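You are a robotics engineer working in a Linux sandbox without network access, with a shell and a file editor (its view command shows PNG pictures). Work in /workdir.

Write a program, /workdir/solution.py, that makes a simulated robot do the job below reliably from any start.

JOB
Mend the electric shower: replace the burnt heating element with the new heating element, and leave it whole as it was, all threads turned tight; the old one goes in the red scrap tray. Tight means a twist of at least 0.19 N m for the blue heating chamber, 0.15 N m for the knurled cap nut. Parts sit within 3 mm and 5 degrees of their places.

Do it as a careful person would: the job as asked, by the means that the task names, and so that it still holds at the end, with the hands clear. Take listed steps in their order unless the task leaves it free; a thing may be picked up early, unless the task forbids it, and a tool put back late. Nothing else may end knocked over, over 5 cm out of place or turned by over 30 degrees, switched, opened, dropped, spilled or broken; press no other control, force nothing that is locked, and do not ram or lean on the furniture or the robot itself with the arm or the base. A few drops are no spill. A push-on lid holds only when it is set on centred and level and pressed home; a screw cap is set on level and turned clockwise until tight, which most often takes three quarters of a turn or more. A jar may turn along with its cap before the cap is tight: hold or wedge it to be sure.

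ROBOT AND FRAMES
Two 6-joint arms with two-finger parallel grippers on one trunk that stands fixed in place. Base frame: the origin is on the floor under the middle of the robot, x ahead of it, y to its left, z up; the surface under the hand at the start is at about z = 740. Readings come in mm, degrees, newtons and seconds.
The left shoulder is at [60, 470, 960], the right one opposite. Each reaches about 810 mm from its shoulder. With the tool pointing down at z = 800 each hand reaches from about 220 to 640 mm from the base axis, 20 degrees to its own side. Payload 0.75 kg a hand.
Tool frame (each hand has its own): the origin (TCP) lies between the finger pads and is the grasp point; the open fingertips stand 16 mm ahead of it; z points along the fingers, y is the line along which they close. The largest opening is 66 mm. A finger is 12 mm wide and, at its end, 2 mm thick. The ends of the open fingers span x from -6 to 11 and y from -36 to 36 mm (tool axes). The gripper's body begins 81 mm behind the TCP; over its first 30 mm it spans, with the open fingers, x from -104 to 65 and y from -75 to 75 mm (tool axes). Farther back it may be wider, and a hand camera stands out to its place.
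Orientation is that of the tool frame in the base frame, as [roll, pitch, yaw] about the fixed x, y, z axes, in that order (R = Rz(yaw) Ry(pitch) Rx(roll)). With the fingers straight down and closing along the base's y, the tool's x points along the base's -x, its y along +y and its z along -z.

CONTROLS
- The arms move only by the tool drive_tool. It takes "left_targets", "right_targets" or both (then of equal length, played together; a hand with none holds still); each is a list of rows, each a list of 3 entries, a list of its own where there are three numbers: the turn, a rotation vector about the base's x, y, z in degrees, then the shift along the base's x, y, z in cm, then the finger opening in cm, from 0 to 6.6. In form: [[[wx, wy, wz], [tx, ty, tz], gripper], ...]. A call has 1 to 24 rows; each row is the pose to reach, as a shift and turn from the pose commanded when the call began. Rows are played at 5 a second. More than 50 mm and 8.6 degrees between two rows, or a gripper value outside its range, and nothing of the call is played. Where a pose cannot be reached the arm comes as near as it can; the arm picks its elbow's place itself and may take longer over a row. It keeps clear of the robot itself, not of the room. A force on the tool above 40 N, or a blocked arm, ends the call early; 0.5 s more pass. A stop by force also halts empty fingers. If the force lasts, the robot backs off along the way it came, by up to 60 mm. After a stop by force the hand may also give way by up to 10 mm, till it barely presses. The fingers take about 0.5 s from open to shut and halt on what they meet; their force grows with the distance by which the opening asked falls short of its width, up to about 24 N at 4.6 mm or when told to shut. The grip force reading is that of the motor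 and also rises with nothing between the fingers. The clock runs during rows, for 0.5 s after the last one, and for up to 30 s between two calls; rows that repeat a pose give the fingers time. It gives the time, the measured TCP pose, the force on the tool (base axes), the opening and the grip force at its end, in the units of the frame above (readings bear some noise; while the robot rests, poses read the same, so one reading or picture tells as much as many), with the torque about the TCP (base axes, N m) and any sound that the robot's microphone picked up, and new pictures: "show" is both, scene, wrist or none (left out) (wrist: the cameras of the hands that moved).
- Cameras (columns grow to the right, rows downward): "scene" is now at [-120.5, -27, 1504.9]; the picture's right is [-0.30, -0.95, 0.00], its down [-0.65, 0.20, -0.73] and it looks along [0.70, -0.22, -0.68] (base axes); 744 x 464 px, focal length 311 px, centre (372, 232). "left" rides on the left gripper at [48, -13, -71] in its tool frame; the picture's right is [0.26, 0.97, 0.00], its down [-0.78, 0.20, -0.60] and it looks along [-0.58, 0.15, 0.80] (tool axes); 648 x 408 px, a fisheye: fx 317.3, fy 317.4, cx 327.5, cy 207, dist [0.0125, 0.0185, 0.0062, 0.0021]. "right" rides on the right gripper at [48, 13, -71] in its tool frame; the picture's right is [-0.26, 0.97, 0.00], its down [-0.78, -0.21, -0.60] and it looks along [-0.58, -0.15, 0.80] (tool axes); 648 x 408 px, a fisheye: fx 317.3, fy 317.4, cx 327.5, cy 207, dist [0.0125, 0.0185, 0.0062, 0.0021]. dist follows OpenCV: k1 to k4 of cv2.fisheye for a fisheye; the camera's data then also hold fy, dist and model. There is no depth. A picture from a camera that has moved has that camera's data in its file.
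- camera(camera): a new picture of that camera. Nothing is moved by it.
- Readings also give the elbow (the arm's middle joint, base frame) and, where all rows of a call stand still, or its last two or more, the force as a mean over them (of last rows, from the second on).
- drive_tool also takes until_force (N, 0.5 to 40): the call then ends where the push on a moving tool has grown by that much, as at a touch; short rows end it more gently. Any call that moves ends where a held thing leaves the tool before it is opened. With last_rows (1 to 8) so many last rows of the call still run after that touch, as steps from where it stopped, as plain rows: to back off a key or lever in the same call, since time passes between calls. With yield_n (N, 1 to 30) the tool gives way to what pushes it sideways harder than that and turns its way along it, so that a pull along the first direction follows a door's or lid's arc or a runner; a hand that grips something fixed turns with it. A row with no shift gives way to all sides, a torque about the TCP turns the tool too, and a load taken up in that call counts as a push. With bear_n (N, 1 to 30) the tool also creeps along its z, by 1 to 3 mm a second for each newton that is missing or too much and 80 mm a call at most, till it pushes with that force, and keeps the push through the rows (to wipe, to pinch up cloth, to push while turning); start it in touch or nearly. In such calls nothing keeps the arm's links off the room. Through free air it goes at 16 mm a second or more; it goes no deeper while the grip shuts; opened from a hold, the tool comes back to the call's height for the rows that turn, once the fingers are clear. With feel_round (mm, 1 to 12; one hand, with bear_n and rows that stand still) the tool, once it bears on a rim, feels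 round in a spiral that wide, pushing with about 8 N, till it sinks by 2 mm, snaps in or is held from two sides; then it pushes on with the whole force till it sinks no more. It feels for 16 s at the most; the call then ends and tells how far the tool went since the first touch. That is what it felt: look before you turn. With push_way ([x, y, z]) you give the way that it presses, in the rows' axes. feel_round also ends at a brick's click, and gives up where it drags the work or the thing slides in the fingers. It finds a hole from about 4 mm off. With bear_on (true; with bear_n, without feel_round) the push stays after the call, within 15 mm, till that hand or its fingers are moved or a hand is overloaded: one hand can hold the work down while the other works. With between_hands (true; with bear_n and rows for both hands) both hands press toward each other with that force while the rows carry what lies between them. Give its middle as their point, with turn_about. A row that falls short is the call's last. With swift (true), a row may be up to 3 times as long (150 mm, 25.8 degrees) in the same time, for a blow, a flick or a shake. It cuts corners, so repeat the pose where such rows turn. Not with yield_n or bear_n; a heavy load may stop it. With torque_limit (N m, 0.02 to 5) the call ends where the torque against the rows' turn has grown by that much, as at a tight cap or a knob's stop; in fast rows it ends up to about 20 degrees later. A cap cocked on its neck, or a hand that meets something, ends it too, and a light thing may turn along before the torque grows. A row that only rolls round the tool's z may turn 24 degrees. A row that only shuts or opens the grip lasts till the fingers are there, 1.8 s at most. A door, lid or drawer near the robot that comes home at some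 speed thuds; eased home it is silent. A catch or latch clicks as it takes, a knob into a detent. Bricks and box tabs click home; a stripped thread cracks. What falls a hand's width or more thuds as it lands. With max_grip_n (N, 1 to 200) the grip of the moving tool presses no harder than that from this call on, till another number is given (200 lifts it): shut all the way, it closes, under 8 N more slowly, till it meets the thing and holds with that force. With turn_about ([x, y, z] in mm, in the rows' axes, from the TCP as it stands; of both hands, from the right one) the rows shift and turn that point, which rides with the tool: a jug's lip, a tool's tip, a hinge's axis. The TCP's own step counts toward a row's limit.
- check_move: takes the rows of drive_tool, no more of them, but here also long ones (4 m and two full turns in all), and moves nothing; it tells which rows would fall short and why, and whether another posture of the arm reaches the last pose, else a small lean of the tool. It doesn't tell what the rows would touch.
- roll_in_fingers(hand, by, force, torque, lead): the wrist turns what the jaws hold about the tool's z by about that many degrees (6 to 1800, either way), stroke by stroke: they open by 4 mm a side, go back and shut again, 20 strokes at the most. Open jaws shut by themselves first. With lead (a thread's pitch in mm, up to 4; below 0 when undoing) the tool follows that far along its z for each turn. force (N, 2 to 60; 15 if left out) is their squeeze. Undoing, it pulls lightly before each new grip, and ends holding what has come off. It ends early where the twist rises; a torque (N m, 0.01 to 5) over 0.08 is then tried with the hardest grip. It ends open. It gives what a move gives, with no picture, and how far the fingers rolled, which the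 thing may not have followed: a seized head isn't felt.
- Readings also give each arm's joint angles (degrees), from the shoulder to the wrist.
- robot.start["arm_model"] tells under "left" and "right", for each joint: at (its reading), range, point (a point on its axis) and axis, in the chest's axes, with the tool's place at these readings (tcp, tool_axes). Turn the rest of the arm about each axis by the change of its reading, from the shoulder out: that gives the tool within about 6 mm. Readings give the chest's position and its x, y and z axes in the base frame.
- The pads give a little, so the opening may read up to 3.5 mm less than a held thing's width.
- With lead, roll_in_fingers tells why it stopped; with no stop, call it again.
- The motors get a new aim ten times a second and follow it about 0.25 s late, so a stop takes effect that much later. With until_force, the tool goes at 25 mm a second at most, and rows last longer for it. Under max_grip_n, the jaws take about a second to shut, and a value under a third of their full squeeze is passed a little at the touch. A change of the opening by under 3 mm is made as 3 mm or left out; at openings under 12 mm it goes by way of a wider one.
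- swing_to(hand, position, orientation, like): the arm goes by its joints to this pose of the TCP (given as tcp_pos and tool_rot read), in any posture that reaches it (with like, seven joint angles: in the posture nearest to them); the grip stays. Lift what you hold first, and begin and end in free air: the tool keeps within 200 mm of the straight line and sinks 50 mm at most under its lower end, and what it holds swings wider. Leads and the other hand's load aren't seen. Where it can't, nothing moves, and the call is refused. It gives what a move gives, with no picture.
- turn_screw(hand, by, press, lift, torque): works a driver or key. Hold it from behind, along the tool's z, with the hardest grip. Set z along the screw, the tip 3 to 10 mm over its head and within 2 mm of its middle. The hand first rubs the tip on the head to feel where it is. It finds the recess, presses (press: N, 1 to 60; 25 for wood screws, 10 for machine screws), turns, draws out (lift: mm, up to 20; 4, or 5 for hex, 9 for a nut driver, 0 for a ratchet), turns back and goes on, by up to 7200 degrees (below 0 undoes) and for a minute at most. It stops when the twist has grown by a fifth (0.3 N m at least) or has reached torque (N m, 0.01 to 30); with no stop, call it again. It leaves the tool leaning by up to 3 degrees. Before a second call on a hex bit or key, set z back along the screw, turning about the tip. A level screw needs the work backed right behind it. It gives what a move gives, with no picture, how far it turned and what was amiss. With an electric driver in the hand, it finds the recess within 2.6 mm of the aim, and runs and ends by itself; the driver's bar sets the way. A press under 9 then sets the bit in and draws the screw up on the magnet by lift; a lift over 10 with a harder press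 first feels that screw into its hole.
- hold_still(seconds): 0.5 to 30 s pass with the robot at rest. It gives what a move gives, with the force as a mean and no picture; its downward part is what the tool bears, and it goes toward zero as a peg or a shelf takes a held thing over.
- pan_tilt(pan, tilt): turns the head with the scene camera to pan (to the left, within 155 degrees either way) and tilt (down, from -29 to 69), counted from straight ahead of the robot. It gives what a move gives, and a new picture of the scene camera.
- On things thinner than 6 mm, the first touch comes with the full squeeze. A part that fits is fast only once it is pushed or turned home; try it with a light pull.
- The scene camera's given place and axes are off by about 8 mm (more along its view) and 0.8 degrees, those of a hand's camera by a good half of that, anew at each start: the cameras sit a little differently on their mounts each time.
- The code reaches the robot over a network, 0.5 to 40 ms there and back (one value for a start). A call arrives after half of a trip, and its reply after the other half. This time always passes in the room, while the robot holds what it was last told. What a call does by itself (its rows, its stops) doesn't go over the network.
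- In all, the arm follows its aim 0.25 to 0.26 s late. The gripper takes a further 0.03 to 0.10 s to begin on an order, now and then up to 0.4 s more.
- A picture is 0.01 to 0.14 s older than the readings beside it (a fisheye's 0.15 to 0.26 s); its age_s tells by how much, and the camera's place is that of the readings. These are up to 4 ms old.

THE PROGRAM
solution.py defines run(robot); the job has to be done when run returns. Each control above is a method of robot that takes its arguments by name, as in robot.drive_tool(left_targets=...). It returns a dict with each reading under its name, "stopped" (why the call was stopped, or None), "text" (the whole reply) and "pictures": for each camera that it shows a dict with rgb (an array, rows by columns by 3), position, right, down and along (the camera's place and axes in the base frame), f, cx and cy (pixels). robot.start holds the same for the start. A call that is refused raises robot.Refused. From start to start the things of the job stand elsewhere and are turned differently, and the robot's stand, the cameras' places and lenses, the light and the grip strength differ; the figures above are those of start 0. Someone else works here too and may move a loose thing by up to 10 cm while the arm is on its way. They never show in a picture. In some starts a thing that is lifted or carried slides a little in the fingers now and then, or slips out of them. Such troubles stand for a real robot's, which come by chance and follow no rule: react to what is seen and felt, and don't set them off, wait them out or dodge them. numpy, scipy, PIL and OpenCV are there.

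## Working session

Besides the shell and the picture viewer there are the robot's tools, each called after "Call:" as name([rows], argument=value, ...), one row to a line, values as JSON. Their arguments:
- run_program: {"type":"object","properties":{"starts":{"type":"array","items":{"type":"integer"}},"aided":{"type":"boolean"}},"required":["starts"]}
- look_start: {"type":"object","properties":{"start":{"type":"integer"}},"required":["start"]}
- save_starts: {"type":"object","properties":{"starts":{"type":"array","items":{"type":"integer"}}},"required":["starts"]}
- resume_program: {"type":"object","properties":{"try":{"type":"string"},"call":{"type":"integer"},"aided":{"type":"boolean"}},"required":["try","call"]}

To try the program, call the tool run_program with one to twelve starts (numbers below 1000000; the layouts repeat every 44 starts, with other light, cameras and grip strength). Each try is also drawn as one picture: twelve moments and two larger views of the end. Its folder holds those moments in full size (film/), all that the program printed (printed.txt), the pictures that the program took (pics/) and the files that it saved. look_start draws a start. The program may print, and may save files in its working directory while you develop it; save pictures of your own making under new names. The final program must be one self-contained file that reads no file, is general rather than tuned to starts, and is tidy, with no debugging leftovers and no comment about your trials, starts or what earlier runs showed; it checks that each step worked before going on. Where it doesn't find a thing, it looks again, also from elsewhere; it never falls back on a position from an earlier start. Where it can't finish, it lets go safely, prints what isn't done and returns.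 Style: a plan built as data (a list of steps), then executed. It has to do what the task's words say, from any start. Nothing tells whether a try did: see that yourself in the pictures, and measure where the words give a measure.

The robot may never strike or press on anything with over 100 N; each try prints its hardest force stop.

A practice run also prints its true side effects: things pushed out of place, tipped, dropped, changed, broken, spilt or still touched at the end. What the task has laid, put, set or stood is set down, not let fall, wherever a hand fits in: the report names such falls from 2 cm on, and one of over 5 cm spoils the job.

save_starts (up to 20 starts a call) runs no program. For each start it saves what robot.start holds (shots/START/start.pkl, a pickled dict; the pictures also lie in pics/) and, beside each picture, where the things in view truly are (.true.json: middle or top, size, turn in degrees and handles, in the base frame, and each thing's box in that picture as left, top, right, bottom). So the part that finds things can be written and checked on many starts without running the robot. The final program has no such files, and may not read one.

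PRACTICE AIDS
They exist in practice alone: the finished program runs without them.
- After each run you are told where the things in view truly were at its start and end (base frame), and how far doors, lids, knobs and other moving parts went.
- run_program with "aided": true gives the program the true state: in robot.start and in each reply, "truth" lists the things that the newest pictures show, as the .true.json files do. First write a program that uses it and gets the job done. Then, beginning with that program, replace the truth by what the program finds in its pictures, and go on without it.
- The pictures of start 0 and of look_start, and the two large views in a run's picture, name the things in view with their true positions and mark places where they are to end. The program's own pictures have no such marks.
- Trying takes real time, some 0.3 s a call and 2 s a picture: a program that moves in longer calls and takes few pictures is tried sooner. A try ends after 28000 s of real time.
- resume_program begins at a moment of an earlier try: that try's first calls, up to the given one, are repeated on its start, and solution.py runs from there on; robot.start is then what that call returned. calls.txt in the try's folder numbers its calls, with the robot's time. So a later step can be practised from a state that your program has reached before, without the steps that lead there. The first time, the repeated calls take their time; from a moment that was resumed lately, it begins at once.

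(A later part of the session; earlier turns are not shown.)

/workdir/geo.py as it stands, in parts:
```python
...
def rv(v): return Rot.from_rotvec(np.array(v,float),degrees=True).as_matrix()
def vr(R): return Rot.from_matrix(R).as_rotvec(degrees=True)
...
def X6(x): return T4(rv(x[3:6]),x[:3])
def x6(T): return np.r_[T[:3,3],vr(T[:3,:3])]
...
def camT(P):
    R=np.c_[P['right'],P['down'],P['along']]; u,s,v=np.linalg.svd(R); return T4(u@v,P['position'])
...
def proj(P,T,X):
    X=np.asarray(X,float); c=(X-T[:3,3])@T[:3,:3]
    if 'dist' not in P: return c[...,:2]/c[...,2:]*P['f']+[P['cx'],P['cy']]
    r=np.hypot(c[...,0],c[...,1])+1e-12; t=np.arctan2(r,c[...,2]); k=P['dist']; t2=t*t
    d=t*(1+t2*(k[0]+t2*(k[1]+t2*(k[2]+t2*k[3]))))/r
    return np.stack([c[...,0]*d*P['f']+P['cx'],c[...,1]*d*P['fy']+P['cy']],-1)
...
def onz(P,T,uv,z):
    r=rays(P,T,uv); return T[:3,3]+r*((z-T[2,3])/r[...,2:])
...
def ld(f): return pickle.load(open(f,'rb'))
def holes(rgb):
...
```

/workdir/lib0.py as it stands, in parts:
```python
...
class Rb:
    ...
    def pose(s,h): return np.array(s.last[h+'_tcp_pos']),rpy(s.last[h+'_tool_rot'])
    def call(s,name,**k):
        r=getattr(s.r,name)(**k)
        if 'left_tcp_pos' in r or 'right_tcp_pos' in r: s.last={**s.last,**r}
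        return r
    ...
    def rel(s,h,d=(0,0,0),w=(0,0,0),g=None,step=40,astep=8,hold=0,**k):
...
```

View /workdir/m.png

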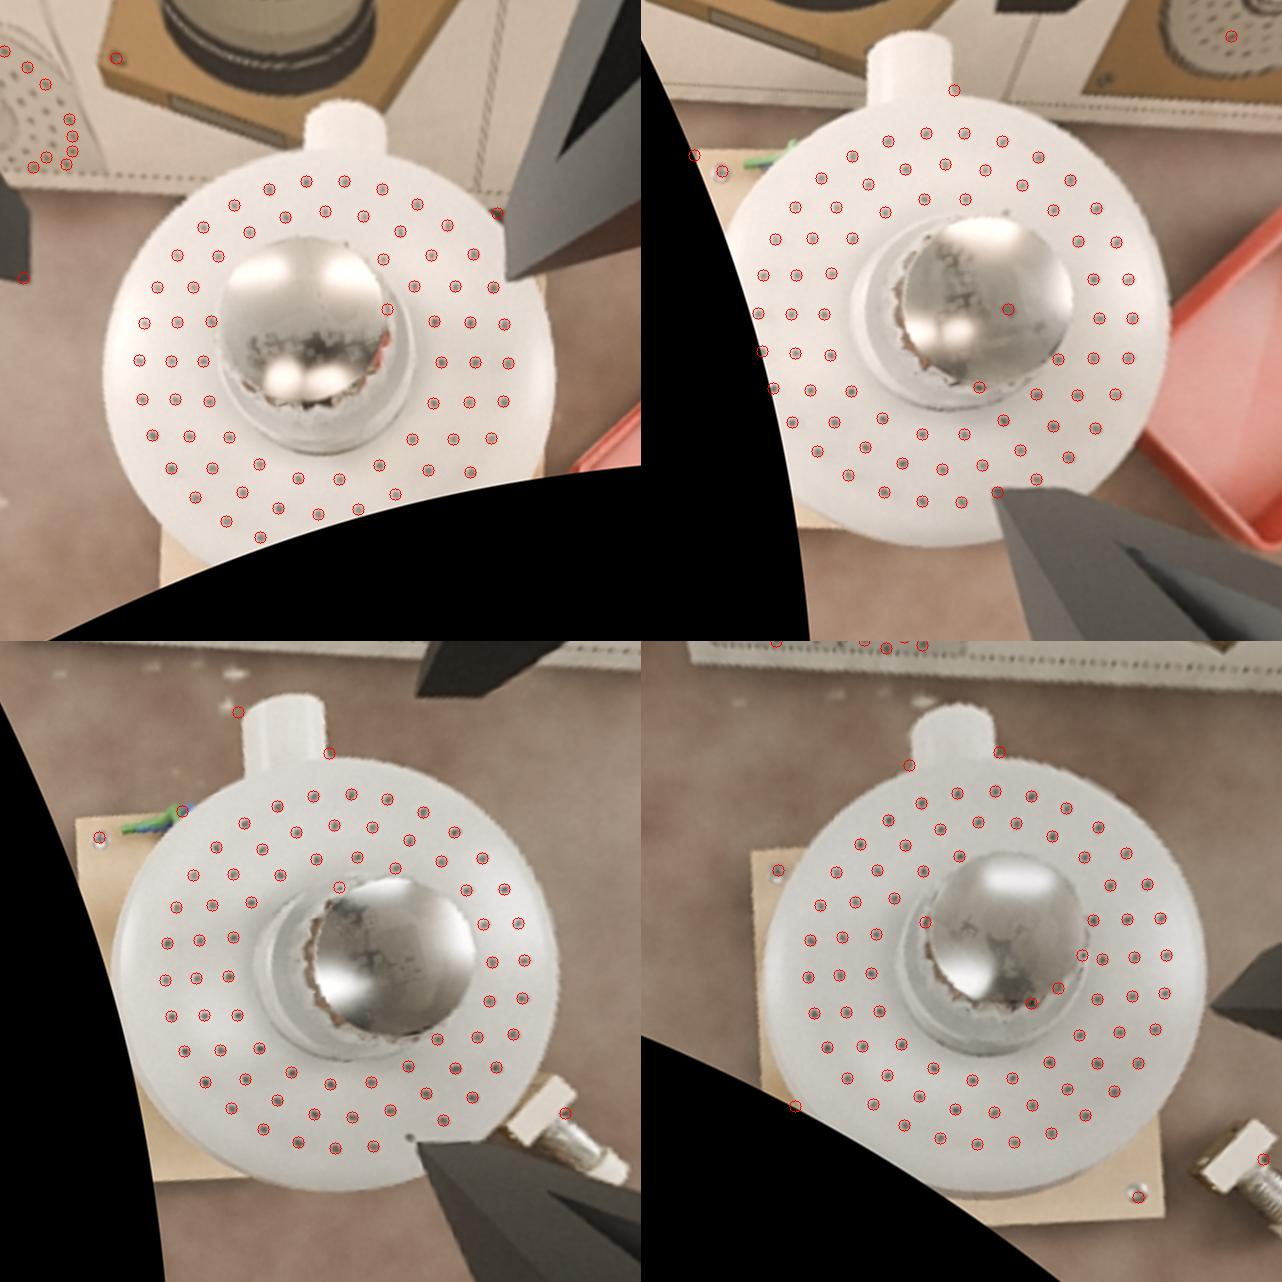

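```bash
cd /workdir; cat > a2.py <<'E'
from geo import *
from scipy.spatial import cKDTree
NN=(18,24,30)
def pattern(r,z):
    return np.vstack([np.c_[r[i]*np.sin(np.arange(n)*2*np.pi/n),r[i]*np.cos(np.arange(n)*2*np.pi/n),np.full(n,z[i])] for i,n in enumerate(NN)])
def fit(P,c,r=(30,38,46),z=(846,845,843.5)):
    T=camT(P); uv=holes(P['rgb']); H=onz(P,T,uv,845)[:,:2]; X=pattern(r,z)
    best=None; tr=cKDTree(X[:,:2])
    for s in (0.92,0.96,1,1.04,1.08):
      for dx in np.arange(-16,17,1.5):
        for dy in np.arange(-16,17,1.5):
            q=(H-c-(dx,dy))/s; rr=np.hypot(*q.T); sc=np.exp(-(np.abs(rr[:,None]-r).min(1)/1.2)**2).sum()
            if best is None or sc>best[0]: best=(sc,s,dx,dy)
    _,s,dx,dy=best; q=(H-c-(dx,dy))/s
    a=max(np.arange(-10,10.1,1),key=lambda a:np.exp(-(tr.query(q@rv([0,0,a])[:2,:2])[0]/2)**2).sum())
    d,j=tr.query(q@rv([0,0,a])[:2,:2]); m=d<3
    X=X+[c[0],c[1],0]; x=x6(T)
    for it in range(3):
        x=least_squares(lambda x:(proj(P,X6(x),X[j[m]])-uv[m]).ravel(),x,loss='soft_l1').x
        d,j=cKDTree(proj(P,X6(x),X)).query(uv); m=d<3
    return x,j[m],uv[m]
if __name__=='__main__':
  out={}
  for run,c in (('runs/006_start0',(425,45)),('runs/006_start2',(475,195))):
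    fs=sorted(glob.glob(run+'/p0*.pkl')); Ps=[ld(f) for f in fs]; F=[fit(P,np.array(c)) for P in Ps]
    def res(v,free):
        X=pattern((v[0],v[1],46),(v[2],v[3],843.5))+[c[0],c[1],0]
        o=[]
        for i,(P,f) in enumerate(zip(Ps,F)):
            Q=dict(P)
            if free: Q['f']=P['f']*v[4];Q['fy']=P['fy']*v[4];Q['cx']=P['cx']+v[5];Q['cy']=P['cy']+v[6]
            o.append((proj(Q,X6(v[7+6*i:13+6*i]),X[f[1]])-f[2]).ravel())
        return np.concatenate(o)
    for free in (1,0):
        v=least_squares(res,np.r_[30,38,846,845,1,0,0,np.concatenate([f[0] for f in F])],args=(free,),loss='soft_l1',f_scale=0.3,max_nfev=25,x_scale='jac').x
        print(run,free,v[:7],v[4]*100,np.std(res(v,free)),np.median(np.abs(res(v,free))))
    out[run]=[(P['state'],camT(P),X6(v[7+6*i:13+6*i])) for i,P in enumerate(Ps)]
    for i,P in enumerate(Ps):
        T=X6(v[7+6*i:13+6*i]); G=camT(P)
        print(fs[i][-11:-4],len(F[i][1]),T[:3,3]-G[:3,3],vr(T[:3,:3]@G[:3,:3].T),P['state']['left_joint angles'])
  pickle.dump(out,open('cal1.pkl','wb'))
E
time python3 a2.py
```

```text
runs/006_start0 1 [ 29.67  37.85 843.74 843.64   1.01  -2.52  -5.3 ] 100.73678579960365 0.11117907480360936 0.06078323964897692
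runs/006_start0 0 [  29.64   37.82  843.89  843.72 1281.65 1245.3   -53.27] 128165.26654935605 0.11525556656505712 0.0626747178649083
p001_sh 63 [ 5.87 -6.3  -5.5 ] [ 2.41 -2.02  0.94] [49.4, 47.3, 0.0, 41.8, 0.1, 90.6, 49.4]
p002_sh 63 [ 1.22 -9.87 -4.35] [ 2.04 -1.84  0.9 ] [49.1, 48.5, 0.0, 41.3, 0.2, 91.4, 4.0]
p003_sh 68 [-4.96 -9.45 -2.59] [ 1.78 -1.33  0.93] [49.1, 47.3, 0.0, 42.0, 0.2, 90.6, -41.1]
p004_sh 69 [-8.75 -4.34 -1.95] [ 1.79 -1.01  0.95] [49.0, 47.2, 0.0, 41.6, 0.1, 91.4, -86.1]
p005_sh 67 [-5.16 -9.45 -2.38] [ 1.82 -1.56  0.85] [49.6, 47.4, 0.0, 42.5, -0.2, 90.4, -40.3]
p006_sh 64 [  1.14 -10.1   -3.77] [ 2.01 -1.95  0.91] [49.6, 47.3, 0.0, 41.8, -0.2, 91.0, 4.6]
p007_sh 63 [ 6.03 -6.33 -5.55] [ 2.53 -2.07  0.94] [49.5, 47.4, 0.0, 41.7, 0.0, 91.2, 49.7]
p008_sh 63 [ 6.42 -0.26 -6.07] [ 2.77 -1.9   0.96] [49.5, 47.3, 0.0, 41.8, -0.3, 91.3, 94.9]
/p009_d 68 [  0.76 -10.21  -3.89] [ 2.02 -1.79  1.12] [48.8, 49.0, 0.0, 37.2, 1.8, 95.0, 4.1]
/p010_d 61 [ 0.63 -9.85 -3.31] [ 2.36 -1.51  1.08] [48.1, 51.7, 0.0, 33.3, 0.2, 95.3, 2.8]
/p011_d 65 [  1.11 -10.41  -3.66] [ 1.88 -1.73  0.78] [49.2, 48.6, 0.0, 42.1, 0.0, 90.9, 4.1]
/p012_d 67 [ 1.05 -9.93 -3.53] [ 1.83 -1.95  0.8 ] [50.7, 44.2, 0.0, 47.2, -0.2, 88.3, 5.5]
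/p013_d 65 [ 1.03 -9.36 -3.9 ] [ 1.84 -1.88  0.94] [49.4, 44.9, 0.0, 43.7, -0.2, 90.0, 4.7]
/p014_d 60 [ 1.42 -9.8  -4.2 ] [ 2.11 -1.83  0.74] [48.4, 45.3, 0.0, 48.0, 0.0, 88.2, 3.3]
/p015_d 66 [ 1.28 -9.63 -3.54] [ 1.92 -1.82  0.93] [48.9, 45.1, 0.0, 43.6, 0.2, 90.2, 3.7]
/p016_d 63 [  0.75 -10.29  -4.22] [ 1.98 -1.86  1.04] [50.7, 50.9, 0.0, 34.8, 0.0, 93.9, 5.7]
/p017_d 62 [  1.26 -10.13  -4.4 ] [ 2.02 -1.88  0.89] [49.1, 49.3, 0.0, 40.6, 0.1, 91.5, 4.3]
/p018_d 67 [  0.86 -10.3   -4.7 ] [ 2.14 -1.76  1.21] [49.3, 49.0, 0.0, 33.7, 0.1, 97.6, 4.3]
/p019_d 64 [  1.41 -10.08  -4.64] [ 2.07 -1.79  0.91] [49.3, 47.3, 0.0, 41.8, 0.1, 91.2, 4.1]
/p020_d 62 [  1.16 -10.08  -3.83] [ 1.99 -1.78  0.77] [49.3, 46.7, 0.0, 46.8, -0.2, 86.3, 4.2]
/p021_d 64 [  1.17 -10.18  -4.62] [ 2.01 -1.85  0.91] [49.3, 46.5, 0.0, 43.1, -0.1, 90.1, 4.2]
/p022_w 66 [-0.81 -8.88 -6.84] [ 1.85 -1.83  1.24] [51.3, 59.2, 0.0, 16.9, -5.5, 109.6, 4.7]
/p023_w 62 [  2.84 -11.36   0.22] [ 1.3 -2.6  0.9] [49.5, 48.3, 0.0, 41.7, -0.5, 90.9, 4.3]
/p024_w 59 [ 1.49 -9.85 -2.7 ] [ 2.16 -1.31  0.35] [45.5, 36.4, 0.0, 63.2, 11.4, 70.2, -1.8]
/p025_w 65 [ 0.81 -9.62 -4.04] [ 1.78 -1.92  0.94] [49.4, 45.8, 0.0, 42.2, 0.4, 90.8, 3.5]
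/p026_w 70 [-1.75 -8.82 -7.46] [ 2.67 -1.41  1.52] [46.8, 61.6, 0.0, 13.8, 7.3, 110.9, 3.9]
/p027_w 66 [  1.63 -10.96  -1.84] [ 1.72 -1.92  0.85] [49.3, 48.1, 0.0, 42.7, 0.3, 90.5, 3.9]
/p028_w 46 [  2.27 -10.18  -2.44] [ 1.49 -1.95  0.58] [53.7, 38.2, 0.0, 59.6, -12.4, 73.7, 10.6]
/p029_w 62 [ 1.73 -9.74 -4.05] [ 2.09 -1.95  0.98] [49.3, 44.8, 0.0, 43.9, -0.6, 89.8, 5.2]
/p030_g 58 [  1.41 -10.06  -3.41] [ 2.03 -1.87  0.96] [49.3, 45.4, 0.0, 43.1, -0.4, 90.2, 5.2]
/p031_g 56 [ 1.5  -9.6  -3.41] [ 1.88 -1.87  0.93] [49.3, 45.4, 0.0, 43.1, -0.4, 90.3, 5.2]
/p032_g 55 [ 1.35 -9.71 -3.64] [ 1.95 -1.82  0.95] [49.3, 45.4, 0.0, 43.0, -0.4, 90.4, 5.2]
/p033_g 64 [ 1.39 -9.98 -3.69] [ 1.97 -1.81  0.96] [49.3, 45.5, 0.0, 42.7, -0.4, 90.8, 5.2]
runs/006_start2 1 [ 29.65  37.83 843.84 843.67   1.01  -1.4   -2.37] 100.59362102879123 0.1001538237143519 0.06056522597739189
runs/006_start2 0 [  29.64   37.83  843.88  843.69 -725.38 -273.81  102.47] -72538.3499437231 0.10253794865259382 0.06181404769725596
p001_sh 67 [-6.1  -1.37  0.93] [ 2.67 -1.31 -3.08] [33.4, 30.6, 0.0, 71.6, 0.0, 77.7, 33.4]
p002_sh 68 [-3.32  2.75  2.91] [ 2.23 -1.53 -3.09] [33.5, 31.0, 0.0, 71.0, 0.1, 78.0, -11.9]
p003_sh 67 [1.25 3.74 4.19] [ 1.69 -1.36 -3.06] [33.4, 31.0, 0.0, 71.1, -0.1, 78.2, -56.5]
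p004_sh 68 [5.85 0.82 4.87] [ 1.77 -1.01 -3.1 ] [33.4, 31.0, 0.0, 71.1, 0.2, 78.2, -101.7]
p005_sh 68 [1.15 3.61 4.4 ] [ 1.97 -1.37 -3.01] [33.8, 30.9, 0.0, 71.1, -0.2, 78.0, -56.2]
p006_sh 68 [-2.86  2.42  3.33] [ 2.3  -1.46 -3.08] [33.8, 30.9, 0.0, 71.2, -0.5, 78.2, -11.1]
p007_sh 67 [-6.01 -1.61  1.15] [ 2.62 -1.38 -3.07] [33.8, 30.9, 0.0, 71.1, -0.4, 78.5, 33.9]
p008_sh 68 [-5.06 -6.56 -0.1 ] [ 2.82 -1.07 -3.06] [33.9, 30.8, 0.0, 71.1, -0.6, 78.0, 78.8]
/p009_d 69 [-3.2   2.69  3.26] [ 2.2  -1.54 -2.98] [32.9, 31.5, 0.0, 68.9, 1.4, 81.3, -12.1]
/p010_d 67 [-3.42  2.79  2.91] [ 2.23 -1.43 -3.04] [32.8, 33.3, 0.0, 67.2, 0.4, 79.8, -12.1]
/p011_d 67 [-2.59  2.69  2.67] [ 2.18 -1.47 -3.12] [33.1, 32.4, 0.0, 70.7, 0.2, 78.0, -12.1]
/p012_d 65 [-2.99  2.42  3.43] [ 2.19 -1.58 -3.17] [34.5, 28.3, 0.0, 75.3, -0.3, 76.5, -10.6]
/p013_d 69 [-3.54  2.99  2.97] [ 2.27 -1.57 -3.03] [33.9, 29.0, 0.0, 72.2, -0.3, 77.5, -11.1]
/p014_d 64 [-3.37  3.25  3.5 ] [ 2.34 -1.47 -3.05] [31.8, 29.0, 0.0, 73.6, 0.3, 77.0, -12.8]
/p015_d 67 [-3.24  2.87  2.94] [ 2.25 -1.5  -3.14] [33.5, 30.4, 0.0, 72.3, 0.2, 77.5, -11.7]
/p016_d 69 [-3.79  2.41  2.6 ] [ 2.22 -1.6  -3.07] [34.9, 32.7, 0.0, 67.9, 0.1, 79.6, -10.2]
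/p017_d 67 [-2.74  1.96  3.28] [ 2.18 -1.42 -3.01] [33.7, 32.5, 0.0, 70.6, 0.0, 78.4, -11.4]
/p018_d 69 [-3.45  2.38  3.06] [ 2.3  -1.58 -2.89] [33.6, 29.9, 0.0, 68.3, -0.2, 82.1, -11.5]
/p019_d 69 [-3.55  2.78  3.25] [ 2.29 -1.57 -3.01] [33.6, 29.9, 0.0, 70.5, -0.2, 78.6, -11.5]
/p020_d 65 [-3.4   2.64  3.23] [ 2.24 -1.54 -3.2 ] [33.6, 30.5, 0.0, 74.3, -0.2, 74.3, -11.4]
/p021_d 67 [-3.14  2.64  2.79] [ 2.23 -1.5  -3.18] [33.5, 30.8, 0.0, 72.0, 0.0, 77.7, -11.4]
/p022_w 65 [-3.81  0.86  4.29] [ 1.93 -1.11 -2.94] [38.0, 38.2, 0.0, 59.7, -11.4, 91.4, -6.5]
/p023_w 67 [-2.65  3.05  3.56] [ 2.4  -1.56 -3.15] [33.5, 32.5, 0.0, 70.5, -0.2, 78.5, -10.9]
/p024_w 65 [-3.63  3.91  0.3 ] [ 2.41 -1.82 -3.22] [28.4, 25.6, 0.0, 81.1, 14.2, 66.6, -21.1]
/p025_w 69 [-3.62  2.55  2.5 ] [ 1.99 -1.48 -3.07] [33.3, 29.0, 0.0, 72.1, 0.5, 77.3, -12.5]
/p026_w 72 [-3.16  2.03  3.02] [ 1.94 -1.46 -2.77] [30.7, 42.0, 0.0, 52.9, 7.2, 98.1, -14.0]
/p027_w 68 [-2.93  1.92  3.93] [ 2.11 -1.33 -3.07] [33.3, 32.4, 0.0, 70.7, 0.5, 78.7, -12.1]
/p028_w 56 [-3.4   2.35  2.62] [ 2.57 -1.53 -3.2 ] [37.0, 22.6, 0.0, 85.9, -10.3, 59.6, -4.0]
/p029_w 68 [-3.05  3.29  2.45] [ 2.52 -1.82 -3.06] [34.0, 29.2, 0.0, 71.9, -0.5, 77.7, -10.8]
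/p030_g 65 [-3.3   2.85  3.24] [ 2.23 -1.51 -3.05] [33.9, 29.4, 0.0, 71.6, -0.5, 78.0, -10.9]
/p031_g 65 [-3.45  2.89  3.07] [ 2.25 -1.61 -3.03] [33.9, 29.4, 0.0, 71.6, -0.4, 77.8, -11.1]
/p032_g 65 [-3.55  2.53  3.23] [ 2.3  -1.59 -3.06] [33.9, 29.5, 0.0, 71.4, -0.3, 78.2, -11.2]
/p033_g 69 [-3.46  2.76  2.87] [ 2.28 -1.55 -3.03] [33.9, 29.6, 0.0, 71.3, -0.3, 78.1, -10.8]
real	0m16.515s
user	0m23.730s
sys	0m0.188s
```

```bash
cd /workdir; cat > e3.py <<'E'
def run(robot):
    b=Rb(robot)
    h='left'
    p0,R0=b.pose(h); C=[p0.copy(),R0.copy()]
    def mv(d=(0,0,0),w=(0,0,0),tag='',**k):
        b.rel(h,d,w,**k); C[0]=C[0]+d; C[1]=rv(w)@C[1]; show(tag or str(d)+str(w))
    def show(tag):
        p,R=b.pose(h); print(f'{tag:28s}',b.last['t'],'p',p,'e',p-C[0],vr(R@C[1].T),'F',b.last[h+'_force'],b.last[h+'_joint angles'])
    def hs(s): b.call('hold_still',seconds=s); show(f'hold {s}')
    mv(np.array([425,45,950.])-p0,(0,0,-45),tag='go')
    for s in (0.5,0.5,1,2,4): hs(s)
    mv((0,0,-30)); hs(0.5); hs(2)
    for i in range(8): mv((0,0,2))
    hs(2)
    for i in range(8): mv((0,0,-2))
    for i in range(6): mv((1,0,0))
    for i in range(6): mv((-1,0,0))
    for i in range(6): mv((0,1,0))
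    for i in range(6): mv((0,-1,0))
    # dither
    def dither(a,ax):
        rows=[[[0,0,0],list(np.array(ax)*a*f/10),6.6] for f in (1,1,-.8,-.8,.6,.6,-.45,-.45,.3,.3,-.2,-.2,.1,.1,0,0)]
        b.call('drive_tool',left_targets=rows); show(f'dither {a} {ax}')
    dither(12,(0,0,1.)); hs(1); dither(5,(1.,0,0)); dither(5,(0,1.,0))
    mv((0,0,30)); mv((0,0,-30),step=5); mv((0,0,30),step=5); mv((0,0,-30),step=2)
    mv(w=(0,0,40)); mv(w=(0,0,-40)); mv(w=(0,0,40),astep=4)
    mv(w=(1,0,0));mv(w=(1,0,0));mv(w=(-1,0,0));mv(w=(-1,0,0));mv(w=(0,1,0));mv(w=(0,1,0));mv(w=(0,-1,0));mv(w=(0,-1,0))
E
cat lib0.py e3.py > solution.py
```

```text
(no output)
```

Call:
run_program(starts=[0])

```text
start 0: the program ran to its end; ended at 80 s after 69 calls; force stops 0; side effects: none; picture: runs/007_start0/film.png
truly, at the start (base frame, mm): grey spray plate middle [425.0, 45.0, 840.0], turned -90.0 degrees; new heating element middle [297.0, -214.0, 749.0], turned 53.0 degrees; knurled cap nut middle [425.0, 45.0, 868.0], turned -90.0 degrees; scrap top [417.0, -110.0, 744.0], turned 44.0 degrees; red scrap tray middle [417.0, -110.0, 752.0], turned 44.0 degrees; red grommet middle [480.0, -360.0, 749.0], turned -90.0 degrees; notched timber block middle [310.0, -400.0, 765.0], turned -86.0 degrees; punched steel stud middle [465.0, -440.0, 757.0], turned -3.0 degrees; leaflet middle [616.0, 43.0, 873.0], turned -93.0 degrees
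truly, at the end (base frame, mm): grey spray plate middle [425.0, 45.0, 840.0], turned -90.0 degrees; new heating element middle [297.0, -214.0, 749.0], turned 53.0 degrees; knurled cap nut middle [425.0, 45.0, 868.0], turned -90.0 degrees; scrap top [417.0, -110.0, 744.0], turned 44.0 degrees; leaflet middle [616.0, 43.0, 873.0], turned -93.0 degrees; red scrap tray middle [417.0, -110.0, 752.0], turned 44.0 degrees; red grommet middle [480.0, -360.0, 749.0], turned -90.0 degrees; notched timber block middle [310.0, -400.0, 765.0], turned -86.0 degrees; punched steel stud middle [465.0, -440.0, 757.0], turned -3.0 degrees
 4.4]
dither 5 (0, 1.0, 0)         60.6 p [423.3  46.4 912.7] e [-1.7  1.4 -7.3] [0.36 1.34 0.21] F [1.2, -0.4, -0.2] [49.3, 48.7, 0.0, 41.6, 0.1, 91.7, 4.4]
(0, 0, 30)(0, 0, 0)          61.3 p [424.1  46.  948.6] e [-0.9  1.  -1.4] [-0.21  0.92  0.31] F [-3.3, 3.4, -0.9] [49.3, 48.7, 0.0, 34.6, 0.1, 97.8, 4.4]
(0, 0, -30)(0, 0, 0)         63.0 p [423.5  46.3 908.6] e [ -1.5   1.3 -11.4] [0.64 1.63 0.32] F [4.0, -4.0, 0.2] [49.3, 49.3, 0.0, 41.2, 0.1, 91.7, 4.3]
(0, 0, 30)(0, 0, 0)          64.7 p [423.5  46.5 945.5] e [-1.5  1.5 -4.5] [0.14 1.13 0.31] F [-2.8, 4.1, -1.1] [49.3, 48.9, 0.0, 34.7, 0.1, 97.9, 4.4]
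(0, 0, -30)(0, 0, 0)         68.3 p [422.9  47.1 905.7] e [ -2.1   2.1 -14.3] [0.85 1.84 0.22] F [4.1, -3.4, 0.3] [49.4, 49.2, 0.0, 41.9, 0.1, 91.4, 4.4]
(0, 0, 0)(0, 0, 40)          69.8 p [422.8  46.7 908.2] e [ -2.2   1.7 -11.8] [ 0.8   1.03 -0.41] F [3.6, -4.5, 0.3] [49.3, 49.0, 0.0, 41.8, 0.1, 91.5, 43.7]
(0, 0, 0)(0, 0, -40)         71.4 p [423.1  46.2 908.1] e [ -1.9   1.2 -11.9] [0.43 1.55 0.12] F [4.0, -4.4, 0.8] [49.3, 49.0, 0.0, 41.9, 0.2, 91.2, 4.2]
(0, 0, 0)(0, 0, 40)          74.0 p [423.2  47.1 905.7] e [ -1.8   2.1 -14.3] [ 0.78  0.83 -0.41] F [1.7, -2.3, -1.0] [49.3, 48.9, 0.0, 42.5, 0.0, 90.8, 43.7]
(0, 0, 0)(1, 0, 0)           74.8 p [423.6  48.  913.9] e [-1.4  3.  -6.1] [ 0.16  0.6  -0.11] F [-1.5, 2.4, -1.1] [49.4, 48.8, 0.0, 41.1, -0.5, 92.4, 44.0]
(0, 0, 0)(1, 0, 0)           75.5 p [423.4  47.3 918.3] e [-1.6  2.3 -1.7] [-0.27  0.24 -0.12] F [-3.4, 4.1, -0.7] [49.7, 49.2, 0.0, 39.4, -1.1, 93.8, 44.3]
(0, 0, 0)(-1, 0, 0)          76.2 p [422.8  46.  910. ] e [ -2.2   1.  -10. ] [ 0.55  0.46 -0.22] F [2.3, -3.7, -0.2] [49.7, 49.4, 0.0, 40.6, -0.7, 92.5, 44.2]
(0, 0, 0)(-1, 0, 0)          77.0 p [422.   46.1 905.2] e [ -3.    1.1 -14.8] [ 0.98  0.81 -0.22] F [3.9, -6.1, 0.7] [49.6, 49.0, 0.0, 42.4, -0.2, 90.9, 44.1]
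(0, 0, 0)(0, 1, 0)           77.8 p [422.6  46.9 912.5] e [-2.4  1.9 -7.5] [ 0.24  0.48 -0.1 ] F [-1.9, 1.9, -1.3] [49.1, 48.8, 0.0, 41.4, 0.8, 92.0, 43.8]
(0, 0, 0)(0, 1, 0)           78.5 p [422.1  45.4 919.7] e [-2.9  0.4 -0.3] [ 0.08  0.   -0.1 ] F [-3.8, 4.2, -0.5] [49.1, 49.4, 0.0, 38.9, 1.3, 94.1, 43.8]
(0, 0, 0)(0, -1, 0)          79.2 p [423.7  46.8 911. ] e [-1.3  1.8 -9. ] [ 0.45  0.67 -0.01] F [3.6, -3.5, 1.0] [49.0, 49.4, 0.0, 40.4, 0.8, 92.6, 43.8]
(0, 0, 0)(0, -1, 0)          79.9 p [424.5  47.7 905.7] e [ -0.5   2.7 -14.3] [0.61 1.25 0.09] F [4.7, -4.4, -0.7] [49.1, 49.2, 0.0, 41.9, 0.4, 91.3, 43.9]
```

```bash
cd /workdir; cat $(ls -d runs/* | tail -1)/printed.txt
```

```text
go                           1.7 p [421.1  46.6 948.2] e [-3.9  1.6 -1.8] [-0.21  1.06  0.21] F [-2.2, 4.0, -1.4] [49.5, 47.7, 0.0, 36.6, 0.2, 96.9, 4.5]
hold 0.5                     2.7 p [421.9  46.2 948.3] e [-3.1  1.2 -1.7] [-0.28  0.99  0.31] F [-3.2, 4.8, -1.3] [49.5, 47.9, 0.0, 36.1, 0.2, 97.1, 4.5]
hold 0.5                     3.8 p [422.   46.2 948.4] e [-3.   1.2 -1.6] [-0.35  0.92  0.31] F [-3.2, 4.5, -1.2] [49.5, 47.9, 0.0, 36.0, 0.2, 97.1, 4.5]
hold 1                       5.2 p [422.1  46.1 948.4] e [-2.9  1.1 -1.6] [-0.35  0.92  0.31] F [-3.8, 3.4, -1.8] [49.4, 48.0, 0.0, 36.0, 0.2, 97.1, 4.5]
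hold 2                       7.8 p [422.2  46.1 948.4] e [-2.8  1.1 -1.6] [-0.35  0.92  0.31] F [-3.8, 3.1, -0.7] [49.4, 48.0, 0.0, 35.9, 0.1, 97.1, 4.5]
hold 4                       12.3 p [422.4  46.3 948.5] e [-2.6  1.3 -1.5] [-0.35  0.92  0.31] F [-2.5, 2.9, -0.3] [49.4, 48.1, 0.0, 35.8, 0.1, 97.2, 4.5]
(0, 0, -30)(0, 0, 0)         13.0 p [423.   45.1 916.3] e [-2.   0.1 -3.7] [-0.07  1.06  0.31] F [2.3, -2.2, 0.2] [49.4, 48.3, 0.0, 41.5, 0.1, 91.5, 4.5]
hold 0.5                     14.0 p [423.   45.3 915. ] e [-2.   0.3 -5. ] [0.   1.13 0.31] F [2.2, -1.3, 1.3] [49.4, 48.3, 0.0, 41.8, 0.1, 91.4, 4.5]
hold 2                       16.5 p [422.9  45.5 914.8] e [-2.1  0.5 -5.2] [0.   1.13 0.31] F [2.9, -2.7, 0.7] [49.4, 48.3, 0.0, 41.8, 0.1, 91.4, 4.5]
(0, 0, 2)(0, 0, 0)           17.2 p [422.3  46.2 914.9] e [-2.7  1.2 -7.1] [0.14 1.27 0.32] F [-1.1, 2.0, -0.6] [49.4, 48.3, 0.0, 41.9, 0.1, 91.6, 4.5]
(0, 0, 2)(0, 0, 0)           17.9 p [422.7  45.9 918.9] e [-2.3  0.9 -5.1] [0.07 1.2  0.31] F [-2.1, 2.8, -0.6] [49.4, 48.2, 0.0, 41.1, 0.1, 92.2, 4.5]
(0, 0, 2)(0, 0, 0)           18.6 p [422.5  46.3 920.5] e [-2.5  1.3 -5.5] [0.14 1.27 0.32] F [-2.0, 3.8, -1.7] [49.4, 48.2, 0.0, 40.9, 0.1, 92.5, 4.5]
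(0, 0, 2)(0, 0, 0)           19.4 p [422.4  46.2 922.4] e [-2.6  1.2 -5.6] [0.14 1.27 0.32] F [-3.0, 3.2, -1.3] [49.4, 48.2, 0.0, 40.5, 0.1, 92.9, 4.5]
(0, 0, 2)(0, 0, 0)           20.1 p [422.9  45.7 925.9] e [-2.1  0.7 -4.1] [0.   1.13 0.31] F [-3.6, 3.5, -1.0] [49.4, 48.2, 0.0, 39.9, 0.1, 93.4, 4.5]
(0, 0, 2)(0, 0, 0)           20.8 p [423.1  45.5 929.5] e [-1.9  0.5 -2.5] [-0.14  0.99  0.31] F [-3.9, 3.9, -0.4] [49.4, 48.2, 0.0, 39.2, 0.1, 93.9, 4.5]
(0, 0, 2)(0, 0, 0)           21.5 p [423.2  45.3 932.6] e [-1.8  0.3 -1.4] [-0.21  0.92  0.31] F [-4.5, 3.8, -1.1] [49.4, 48.2, 0.0, 38.6, 0.1, 94.3, 4.5]
(0, 0, 2)(0, 0, 0)           22.3 p [422.8  45.9 933.2] e [-2.2  0.9 -2.8] [-0.07  1.06  0.31] F [-2.0, 4.2, -1.1] [49.4, 48.2, 0.0, 38.5, 0.1, 94.7, 4.5]
hold 2                       24.8 p [423.2  45.5 934.6] e [-1.8  0.5 -1.4] [-0.14  0.99  0.31] F [-3.1, 3.2, -0.3] [49.4, 48.2, 0.0, 38.2, 0.1, 94.8, 4.5]
(0, 0, -2)(0, 0, 0)          25.5 p [423.6  45.  934.5] e [-1.4  0.   0.5] [-0.28  0.85  0.31] F [1.7, -0.8, 1.4] [49.4, 48.2, 0.0, 38.1, 0.1, 94.7, 4.5]
(0, 0, -2)(0, 0, 0)          26.2 p [423.2  45.6 929. ] e [-1.8  0.6 -3. ] [-0.07  1.06  0.31] F [1.6, -2.9, 1.4] [49.4, 48.3, 0.0, 39.1, 0.1, 94.0, 4.5]
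(0, 0, -2)(0, 0, 0)          27.0 p [423.3  45.6 926.5] e [-1.7  0.6 -3.5] [0.   1.13 0.31] F [2.8, -3.2, -0.5] [49.4, 48.3, 0.0, 39.6, 0.1, 93.5, 4.5]
(0, 0, -2)(0, 0, 0)          27.7 p [423.1  45.7 924.2] e [-1.9  0.7 -3.8] [0.   1.13 0.31] F [2.6, -2.8, 1.6] [49.4, 48.3, 0.0, 40.0, 0.1, 93.1, 4.5]
(0, 0, -2)(0, 0, 0)          28.4 p [423.1  45.7 922.9] e [-1.9  0.7 -3.1] [0.   1.13 0.31] F [1.7, -1.1, -0.1] [49.4, 48.3, 0.0, 40.3, 0.1, 92.9, 4.5]
(0, 0, -2)(0, 0, 0)          29.1 p [422.9  46.1 918.9] e [-2.1  1.1 -5.1] [0.14 1.27 0.32] F [3.1, -3.3, 1.5] [49.4, 48.3, 0.0, 41.0, 0.1, 92.3, 4.5]
(0, 0, -2)(0, 0, 0)          29.8 p [423.   46.  918.8] e [-2.   1.  -3.2] [0.07 1.2  0.31] F [1.0, -1.4, 0.6] [49.4, 48.3, 0.0, 41.0, 0.1, 92.2, 4.5]
(0, 0, -2)(0, 0, 0)          30.6 p [422.7  45.9 914.6] e [-2.3  0.9 -5.4] [0.14 1.27 0.32] F [2.9, -3.5, 0.8] [49.4, 48.3, 0.0, 41.8, 0.1, 91.5, 4.5]
(1, 0, 0)(0, 0, 0)           31.3 p [422.6  46.  914.6] e [-3.4  1.  -5.4] [0.14 1.27 0.32] F [-1.5, 1.0, -0.7] [49.4, 48.3, 0.0, 41.8, 0.1, 91.5, 4.5]
(1, 0, 0)(0, 0, 0)           32.0 p [423.8  45.5 917.7] e [-3.2  0.5 -2.3] [-0.07  1.06  0.21] F [-3.0, 3.4, 0.5] [49.4, 48.3, 0.0, 41.2, 0.1, 91.8, 4.4]
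(1, 0, 0)(0, 0, 0)           32.7 p [424.1  45.5 917.9] e [-3.9  0.5 -2.1] [-0.14  0.99  0.31] F [-3.8, 2.7, -0.4] [49.3, 48.3, 0.0, 41.2, 0.1, 91.8, 4.4]
(1, 0, 0)(0, 0, 0)           33.4 p [425.5  45.  919.8] e [-3.5  0.  -0.2] [-0.21  0.92  0.31] F [-3.1, 3.9, -1.0] [49.3, 48.6, 0.0, 40.3, 0.1, 92.2, 4.3]
(1, 0, 0)(0, 0, 0)           34.1 p [426.5  45.6 919.7] e [-3.5  0.6 -0.3] [-0.21  0.92  0.31] F [-3.5, 3.9, -0.6] [49.1, 48.6, 0.0, 40.3, 0.1, 92.3, 4.2]
(1, 0, 0)(0, 0, 0)           34.8 p [426.8  45.4 919.7] e [-4.2  0.4 -0.3] [-0.21  0.92  0.31] F [-4.2, 3.9, -0.8] [49.1, 48.8, 0.0, 39.9, 0.1, 92.4, 4.2]
(-1, 0, 0)(0, 0, 0)          35.6 p [426.9  45.4 919.7] e [-3.1  0.4 -0.3] [-0.21  0.92  0.31] F [-4.1, 4.0, -0.9] [49.1, 48.8, 0.0, 39.9, 0.1, 92.5, 4.2]
(-1, 0, 0)(0, 0, 0)          36.3 p [427.   45.2 919.9] e [-2.   0.2 -0.1] [-0.28  0.85  0.31] F [0.5, 0.2, 0.6] [49.1, 48.8, 0.0, 39.8, 0.1, 92.4, 4.2]
(-1, 0, 0)(0, 0, 0)          37.0 p [427.   45.2 919.7] e [-1.   0.2 -0.3] [-0.21  0.92  0.31] F [2.0, -0.9, 0.8] [49.1, 48.9, 0.0, 39.9, 0.1, 92.4, 4.2]
(-1, 0, 0)(0, 0, 0)          37.7 p [426.2  46.  916.1] e [-0.8  1.  -3.9] [-0.07  1.06  0.31] F [0.3, -1.5, 0.2] [49.1, 48.9, 0.0, 40.5, 0.1, 92.0, 4.2]
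(-1, 0, 0)(0, 0, 0)          38.4 p [425.7  47.1 912.1] e [-0.3  2.1 -7.9] [0.21 1.34 0.32] F [2.8, -4.0, 1.4] [49.1, 48.9, 0.0, 41.2, 0.1, 91.7, 4.2]
(-1, 0, 0)(0, 0, 0)          39.1 p [425.3  47.5 910.6] e [ 0.3  2.5 -9.4] [0.43 1.41 0.32] F [3.9, -3.5, 0.3] [49.1, 48.9, 0.0, 41.5, 0.1, 91.6, 4.2]
(0, 1, 0)(0, 0, 0)           39.9 p [424.8  48.  909.8] e [ -0.2   2.  -10.2] [0.57 1.56 0.32] F [4.0, -4.6, -0.3] [49.1, 48.9, 0.0, 41.7, 0.1, 91.5, 4.2]
(0, 1, 0)(0, 0, 0)           40.6 p [423.3  49.3 905.9] e [ -1.7   2.3 -14.1] [0.85 1.84 0.32] F [4.0, -6.1, 1.2] [49.1, 48.7, 0.0, 42.8, 0.1, 91.0, 4.2]
(0, 1, 0)(0, 0, 0)           41.3 p [423.3  49.3 906. ] e [ -1.7   1.3 -14. ] [0.85 1.84 0.32] F [3.8, -5.3, -0.1] [49.1, 48.7, 0.0, 42.8, 0.1, 91.0, 4.2]
(0, 1, 0)(0, 0, 0)           42.1 p [422.7  50.  906.9] e [ -2.3   1.  -13.1] [0.78 1.77 0.32] F [4.3, -5.1, 0.3] [49.1, 48.3, 0.0, 43.4, 0.1, 90.8, 4.2]
(0, 1, 0)(0, 0, 0)           42.8 p [422.5  50.8 906.4] e [ -2.5   0.8 -13.6] [0.78 1.77 0.32] F [3.7, -4.3, 1.0] [49.1, 48.1, 0.0, 43.9, 0.1, 90.5, 4.2]
(0, 1, 0)(0, 0, 0)           43.5 p [421.6  51.3 906.3] e [ -3.4   0.3 -13.7] [0.78 1.77 0.32] F [4.8, -5.6, 0.8] [49.1, 47.7, 0.0, 44.5, 0.1, 90.2, 4.1]
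(0, -1, 0)(0, 0, 0)          44.2 p [421.6  51.5 906.4] e [ -3.4   1.5 -13.6] [0.78 1.77 0.32] F [1.4, -1.8, -0.7] [49.1, 47.7, 0.0, 44.6, 0.1, 90.2, 4.1]
(0, -1, 0)(0, 0, 0)          45.1 p [421.6  51.5 906.6] e [ -3.4   2.5 -13.4] [0.78 1.77 0.32] F [0.6, 0.7, -0.6] [49.1, 47.6, 0.0, 44.6, 0.1, 90.2, 4.1]
(0, -1, 0)(0, 0, 0)          45.8 p [423.   50.2 911.8] e [-2.   2.2 -8.2] [0.43 1.41 0.32] F [-2.1, 1.3, -1.1] [49.1, 47.6, 0.0, 43.7, 0.1, 90.7, 4.2]
(0, -1, 0)(0, 0, 0)          46.5 p [423.   50.2 912. ] e [-2.   3.2 -8. ] [0.43 1.41 0.32] F [-2.1, 2.2, -0.9] [49.1, 47.6, 0.0, 43.7, 0.1, 90.7, 4.2]
(0, -1, 0)(0, 0, 0)          47.2 p [424.4  48.5 917.7] e [-0.6  2.5 -2.3] [-0.14  0.99  0.31] F [-3.1, 3.7, -1.1] [49.1, 47.6, 0.0, 42.6, 0.1, 91.1, 4.2]
(0, -1, 0)(0, 0, 0)          47.9 p [424.5  48.4 917.8] e [-0.5  3.4 -2.2] [-0.14  0.99  0.31] F [-2.9, 3.5, -0.9] [49.1, 47.6, 0.0, 42.6, 0.1, 91.1, 4.2]
dither 12 (0, 0, 1.0)        51.6 p [424.9  47.2 920.5] e [-0.1  2.2  0.5] [-0.28  0.85  0.31] F [0.8, -1.5, 0.0] [49.2, 47.7, 0.0, 41.9, 0.1, 91.5, 4.2]
hold 1                       53.1 p [424.8  47.2 920.2] e [-0.2  2.2  0.2] [-0.28  0.85  0.31] F [1.5, -0.8, 0.5] [49.2, 47.7, 0.0, 41.9, 0.1, 91.4, 4.2]
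dither 5 (1.0, 0, 0)         56.9 p [423.8  46.3 915. ] e [-1.2  1.3 -5. ] [0.21 1.2  0.31] F [0.7, -0.2, -0.1] [49.3, 48.4, 0.0, 41.5, 0.1, 91.6, 4.4]
dither 5 (0, 1.0, 0)         60.6 p [423.3  46.4 912.7] e [-1.7  1.4 -7.3] [0.36 1.34 0.21] F [1.2, -0.4, -0.2] [49.3, 48.7, 0.0, 41.6, 0.1, 91.7, 4.4]
(0, 0, 30)(0, 0, 0)          61.3 p [424.1  46.  948.6] e [-0.9  1.  -1.4] [-0.21  0.92  0.31] F [-3.3, 3.4, -0.9] [49.3, 48.7, 0.0, 34.6, 0.1, 97.8, 4.4]
(0, 0, -30)(0, 0, 0)         63.0 p [423.5  46.3 908.6] e [ -1.5   1.3 -11.4] [0.64 1.63 0.32] F [4.0, -4.0, 0.2] [49.3, 49.3, 0.0, 41.2, 0.1, 91.7, 4.3]
(0, 0, 30)(0, 0, 0)          64.7 p [423.5  46.5 945.5] e [-1.5  1.5 -4.5] [0.14 1.13 0.31] F [-2.8, 4.1, -1.1] [49.3, 48.9, 0.0, 34.7, 0.1, 97.9, 4.4]
(0, 0, -30)(0, 0, 0)         68.3 p [422.9  47.1 905.7] e [ -2.1   2.1 -14.3] [0.85 1.84 0.22] F [4.1, -3.4, 0.3] [49.4, 49.2, 0.0, 41.9, 0.1, 91.4, 4.4]
(0, 0, 0)(0, 0, 40)          69.8 p [422.8  46.7 908.2] e [ -2.2   1.7 -11.8] [ 0.8   1.03 -0.41] F [3.6, -4.5, 0.3] [49.3, 49.0, 0.0, 41.8, 0.1, 91.5, 43.7]
(0, 0, 0)(0, 0, -40)         71.4 p [423.1  46.2 908.1] e [ -1.9   1.2 -11.9] [0.43 1.55 0.12] F [4.0, -4.4, 0.8] [49.3, 49.0, 0.0, 41.9, 0.2, 91.2, 4.2]
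(0, 0, 0)(0, 0, 40)          74.0 p [423.2  47.1 905.7] e [ -1.8   2.1 -14.3] [ 0.78  0.83 -0.41] F [1.7, -2.3, -1.0] [49.3, 48.9, 0.0, 42.5, 0.0, 90.8, 43.7]
(0, 0, 0)(1, 0, 0)           74.8 p [423.6  48.  913.9] e [-1.4  3.  -6.1] [ 0.16  0.6  -0.11] F [-1.5, 2.4, -1.1] [49.4, 48.8, 0.0, 41.1, -0.5, 92.4, 44.0]
(0, 0, 0)(1, 0, 0)           75.5 p [423.4  47.3 918.3] e [-1.6  2.3 -1.7] [-0.27  0.24 -0.12] F [-3.4, 4.1, -0.7] [49.7, 49.2, 0.0, 39.4, -1.1, 93.8, 44.3]
(0, 0, 0)(-1, 0, 0)          76.2 p [422.8  46.  910. ] e [ -2.2   1.  -10. ] [ 0.55  0.46 -0.22] F [2.3, -3.7, -0.2] [49.7, 49.4, 0.0, 40.6, -0.7, 92.5, 44.2]
(0, 0, 0)(-1, 0, 0)          77.0 p [422.   46.1 905.2] e [ -3.    1.1 -14.8] [ 0.98  0.81 -0.22] F [3.9, -6.1, 0.7] [49.6, 49.0, 0.0, 42.4, -0.2, 90.9, 44.1]
(0, 0, 0)(0, 1, 0)           77.8 p [422.6  46.9 912.5] e [-2.4  1.9 -7.5] [ 0.24  0.48 -0.1 ] F [-1.9, 1.9, -1.3] [49.1, 48.8, 0.0, 41.4, 0.8, 92.0, 43.8]
(0, 0, 0)(0, 1, 0)           78.5 p [422.1  45.4 919.7] e [-2.9  0.4 -0.3] [ 0.08  0.   -0.1 ] F [-3.8, 4.2, -0.5] [49.1, 49.4, 0.0, 38.9, 1.3, 94.1, 43.8]
(0, 0, 0)(0, -1, 0)          79.2 p [423.7  46.8 911. ] e [-1.3  1.8 -9. ] [ 0.45  0.67 -0.01] F [3.6, -3.5, 1.0] [49.0, 49.4, 0.0, 40.4, 0.8, 92.6, 43.8]
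(0, 0, 0)(0, -1, 0)          79.9 p [424.5  47.7 905.7] e [ -0.5   2.7 -14.3] [0.61 1.25 0.09] F [4.7, -4.4, -0.7] [49.1, 49.2, 0.0, 41.9, 0.4, 91.3, 43.9]
```

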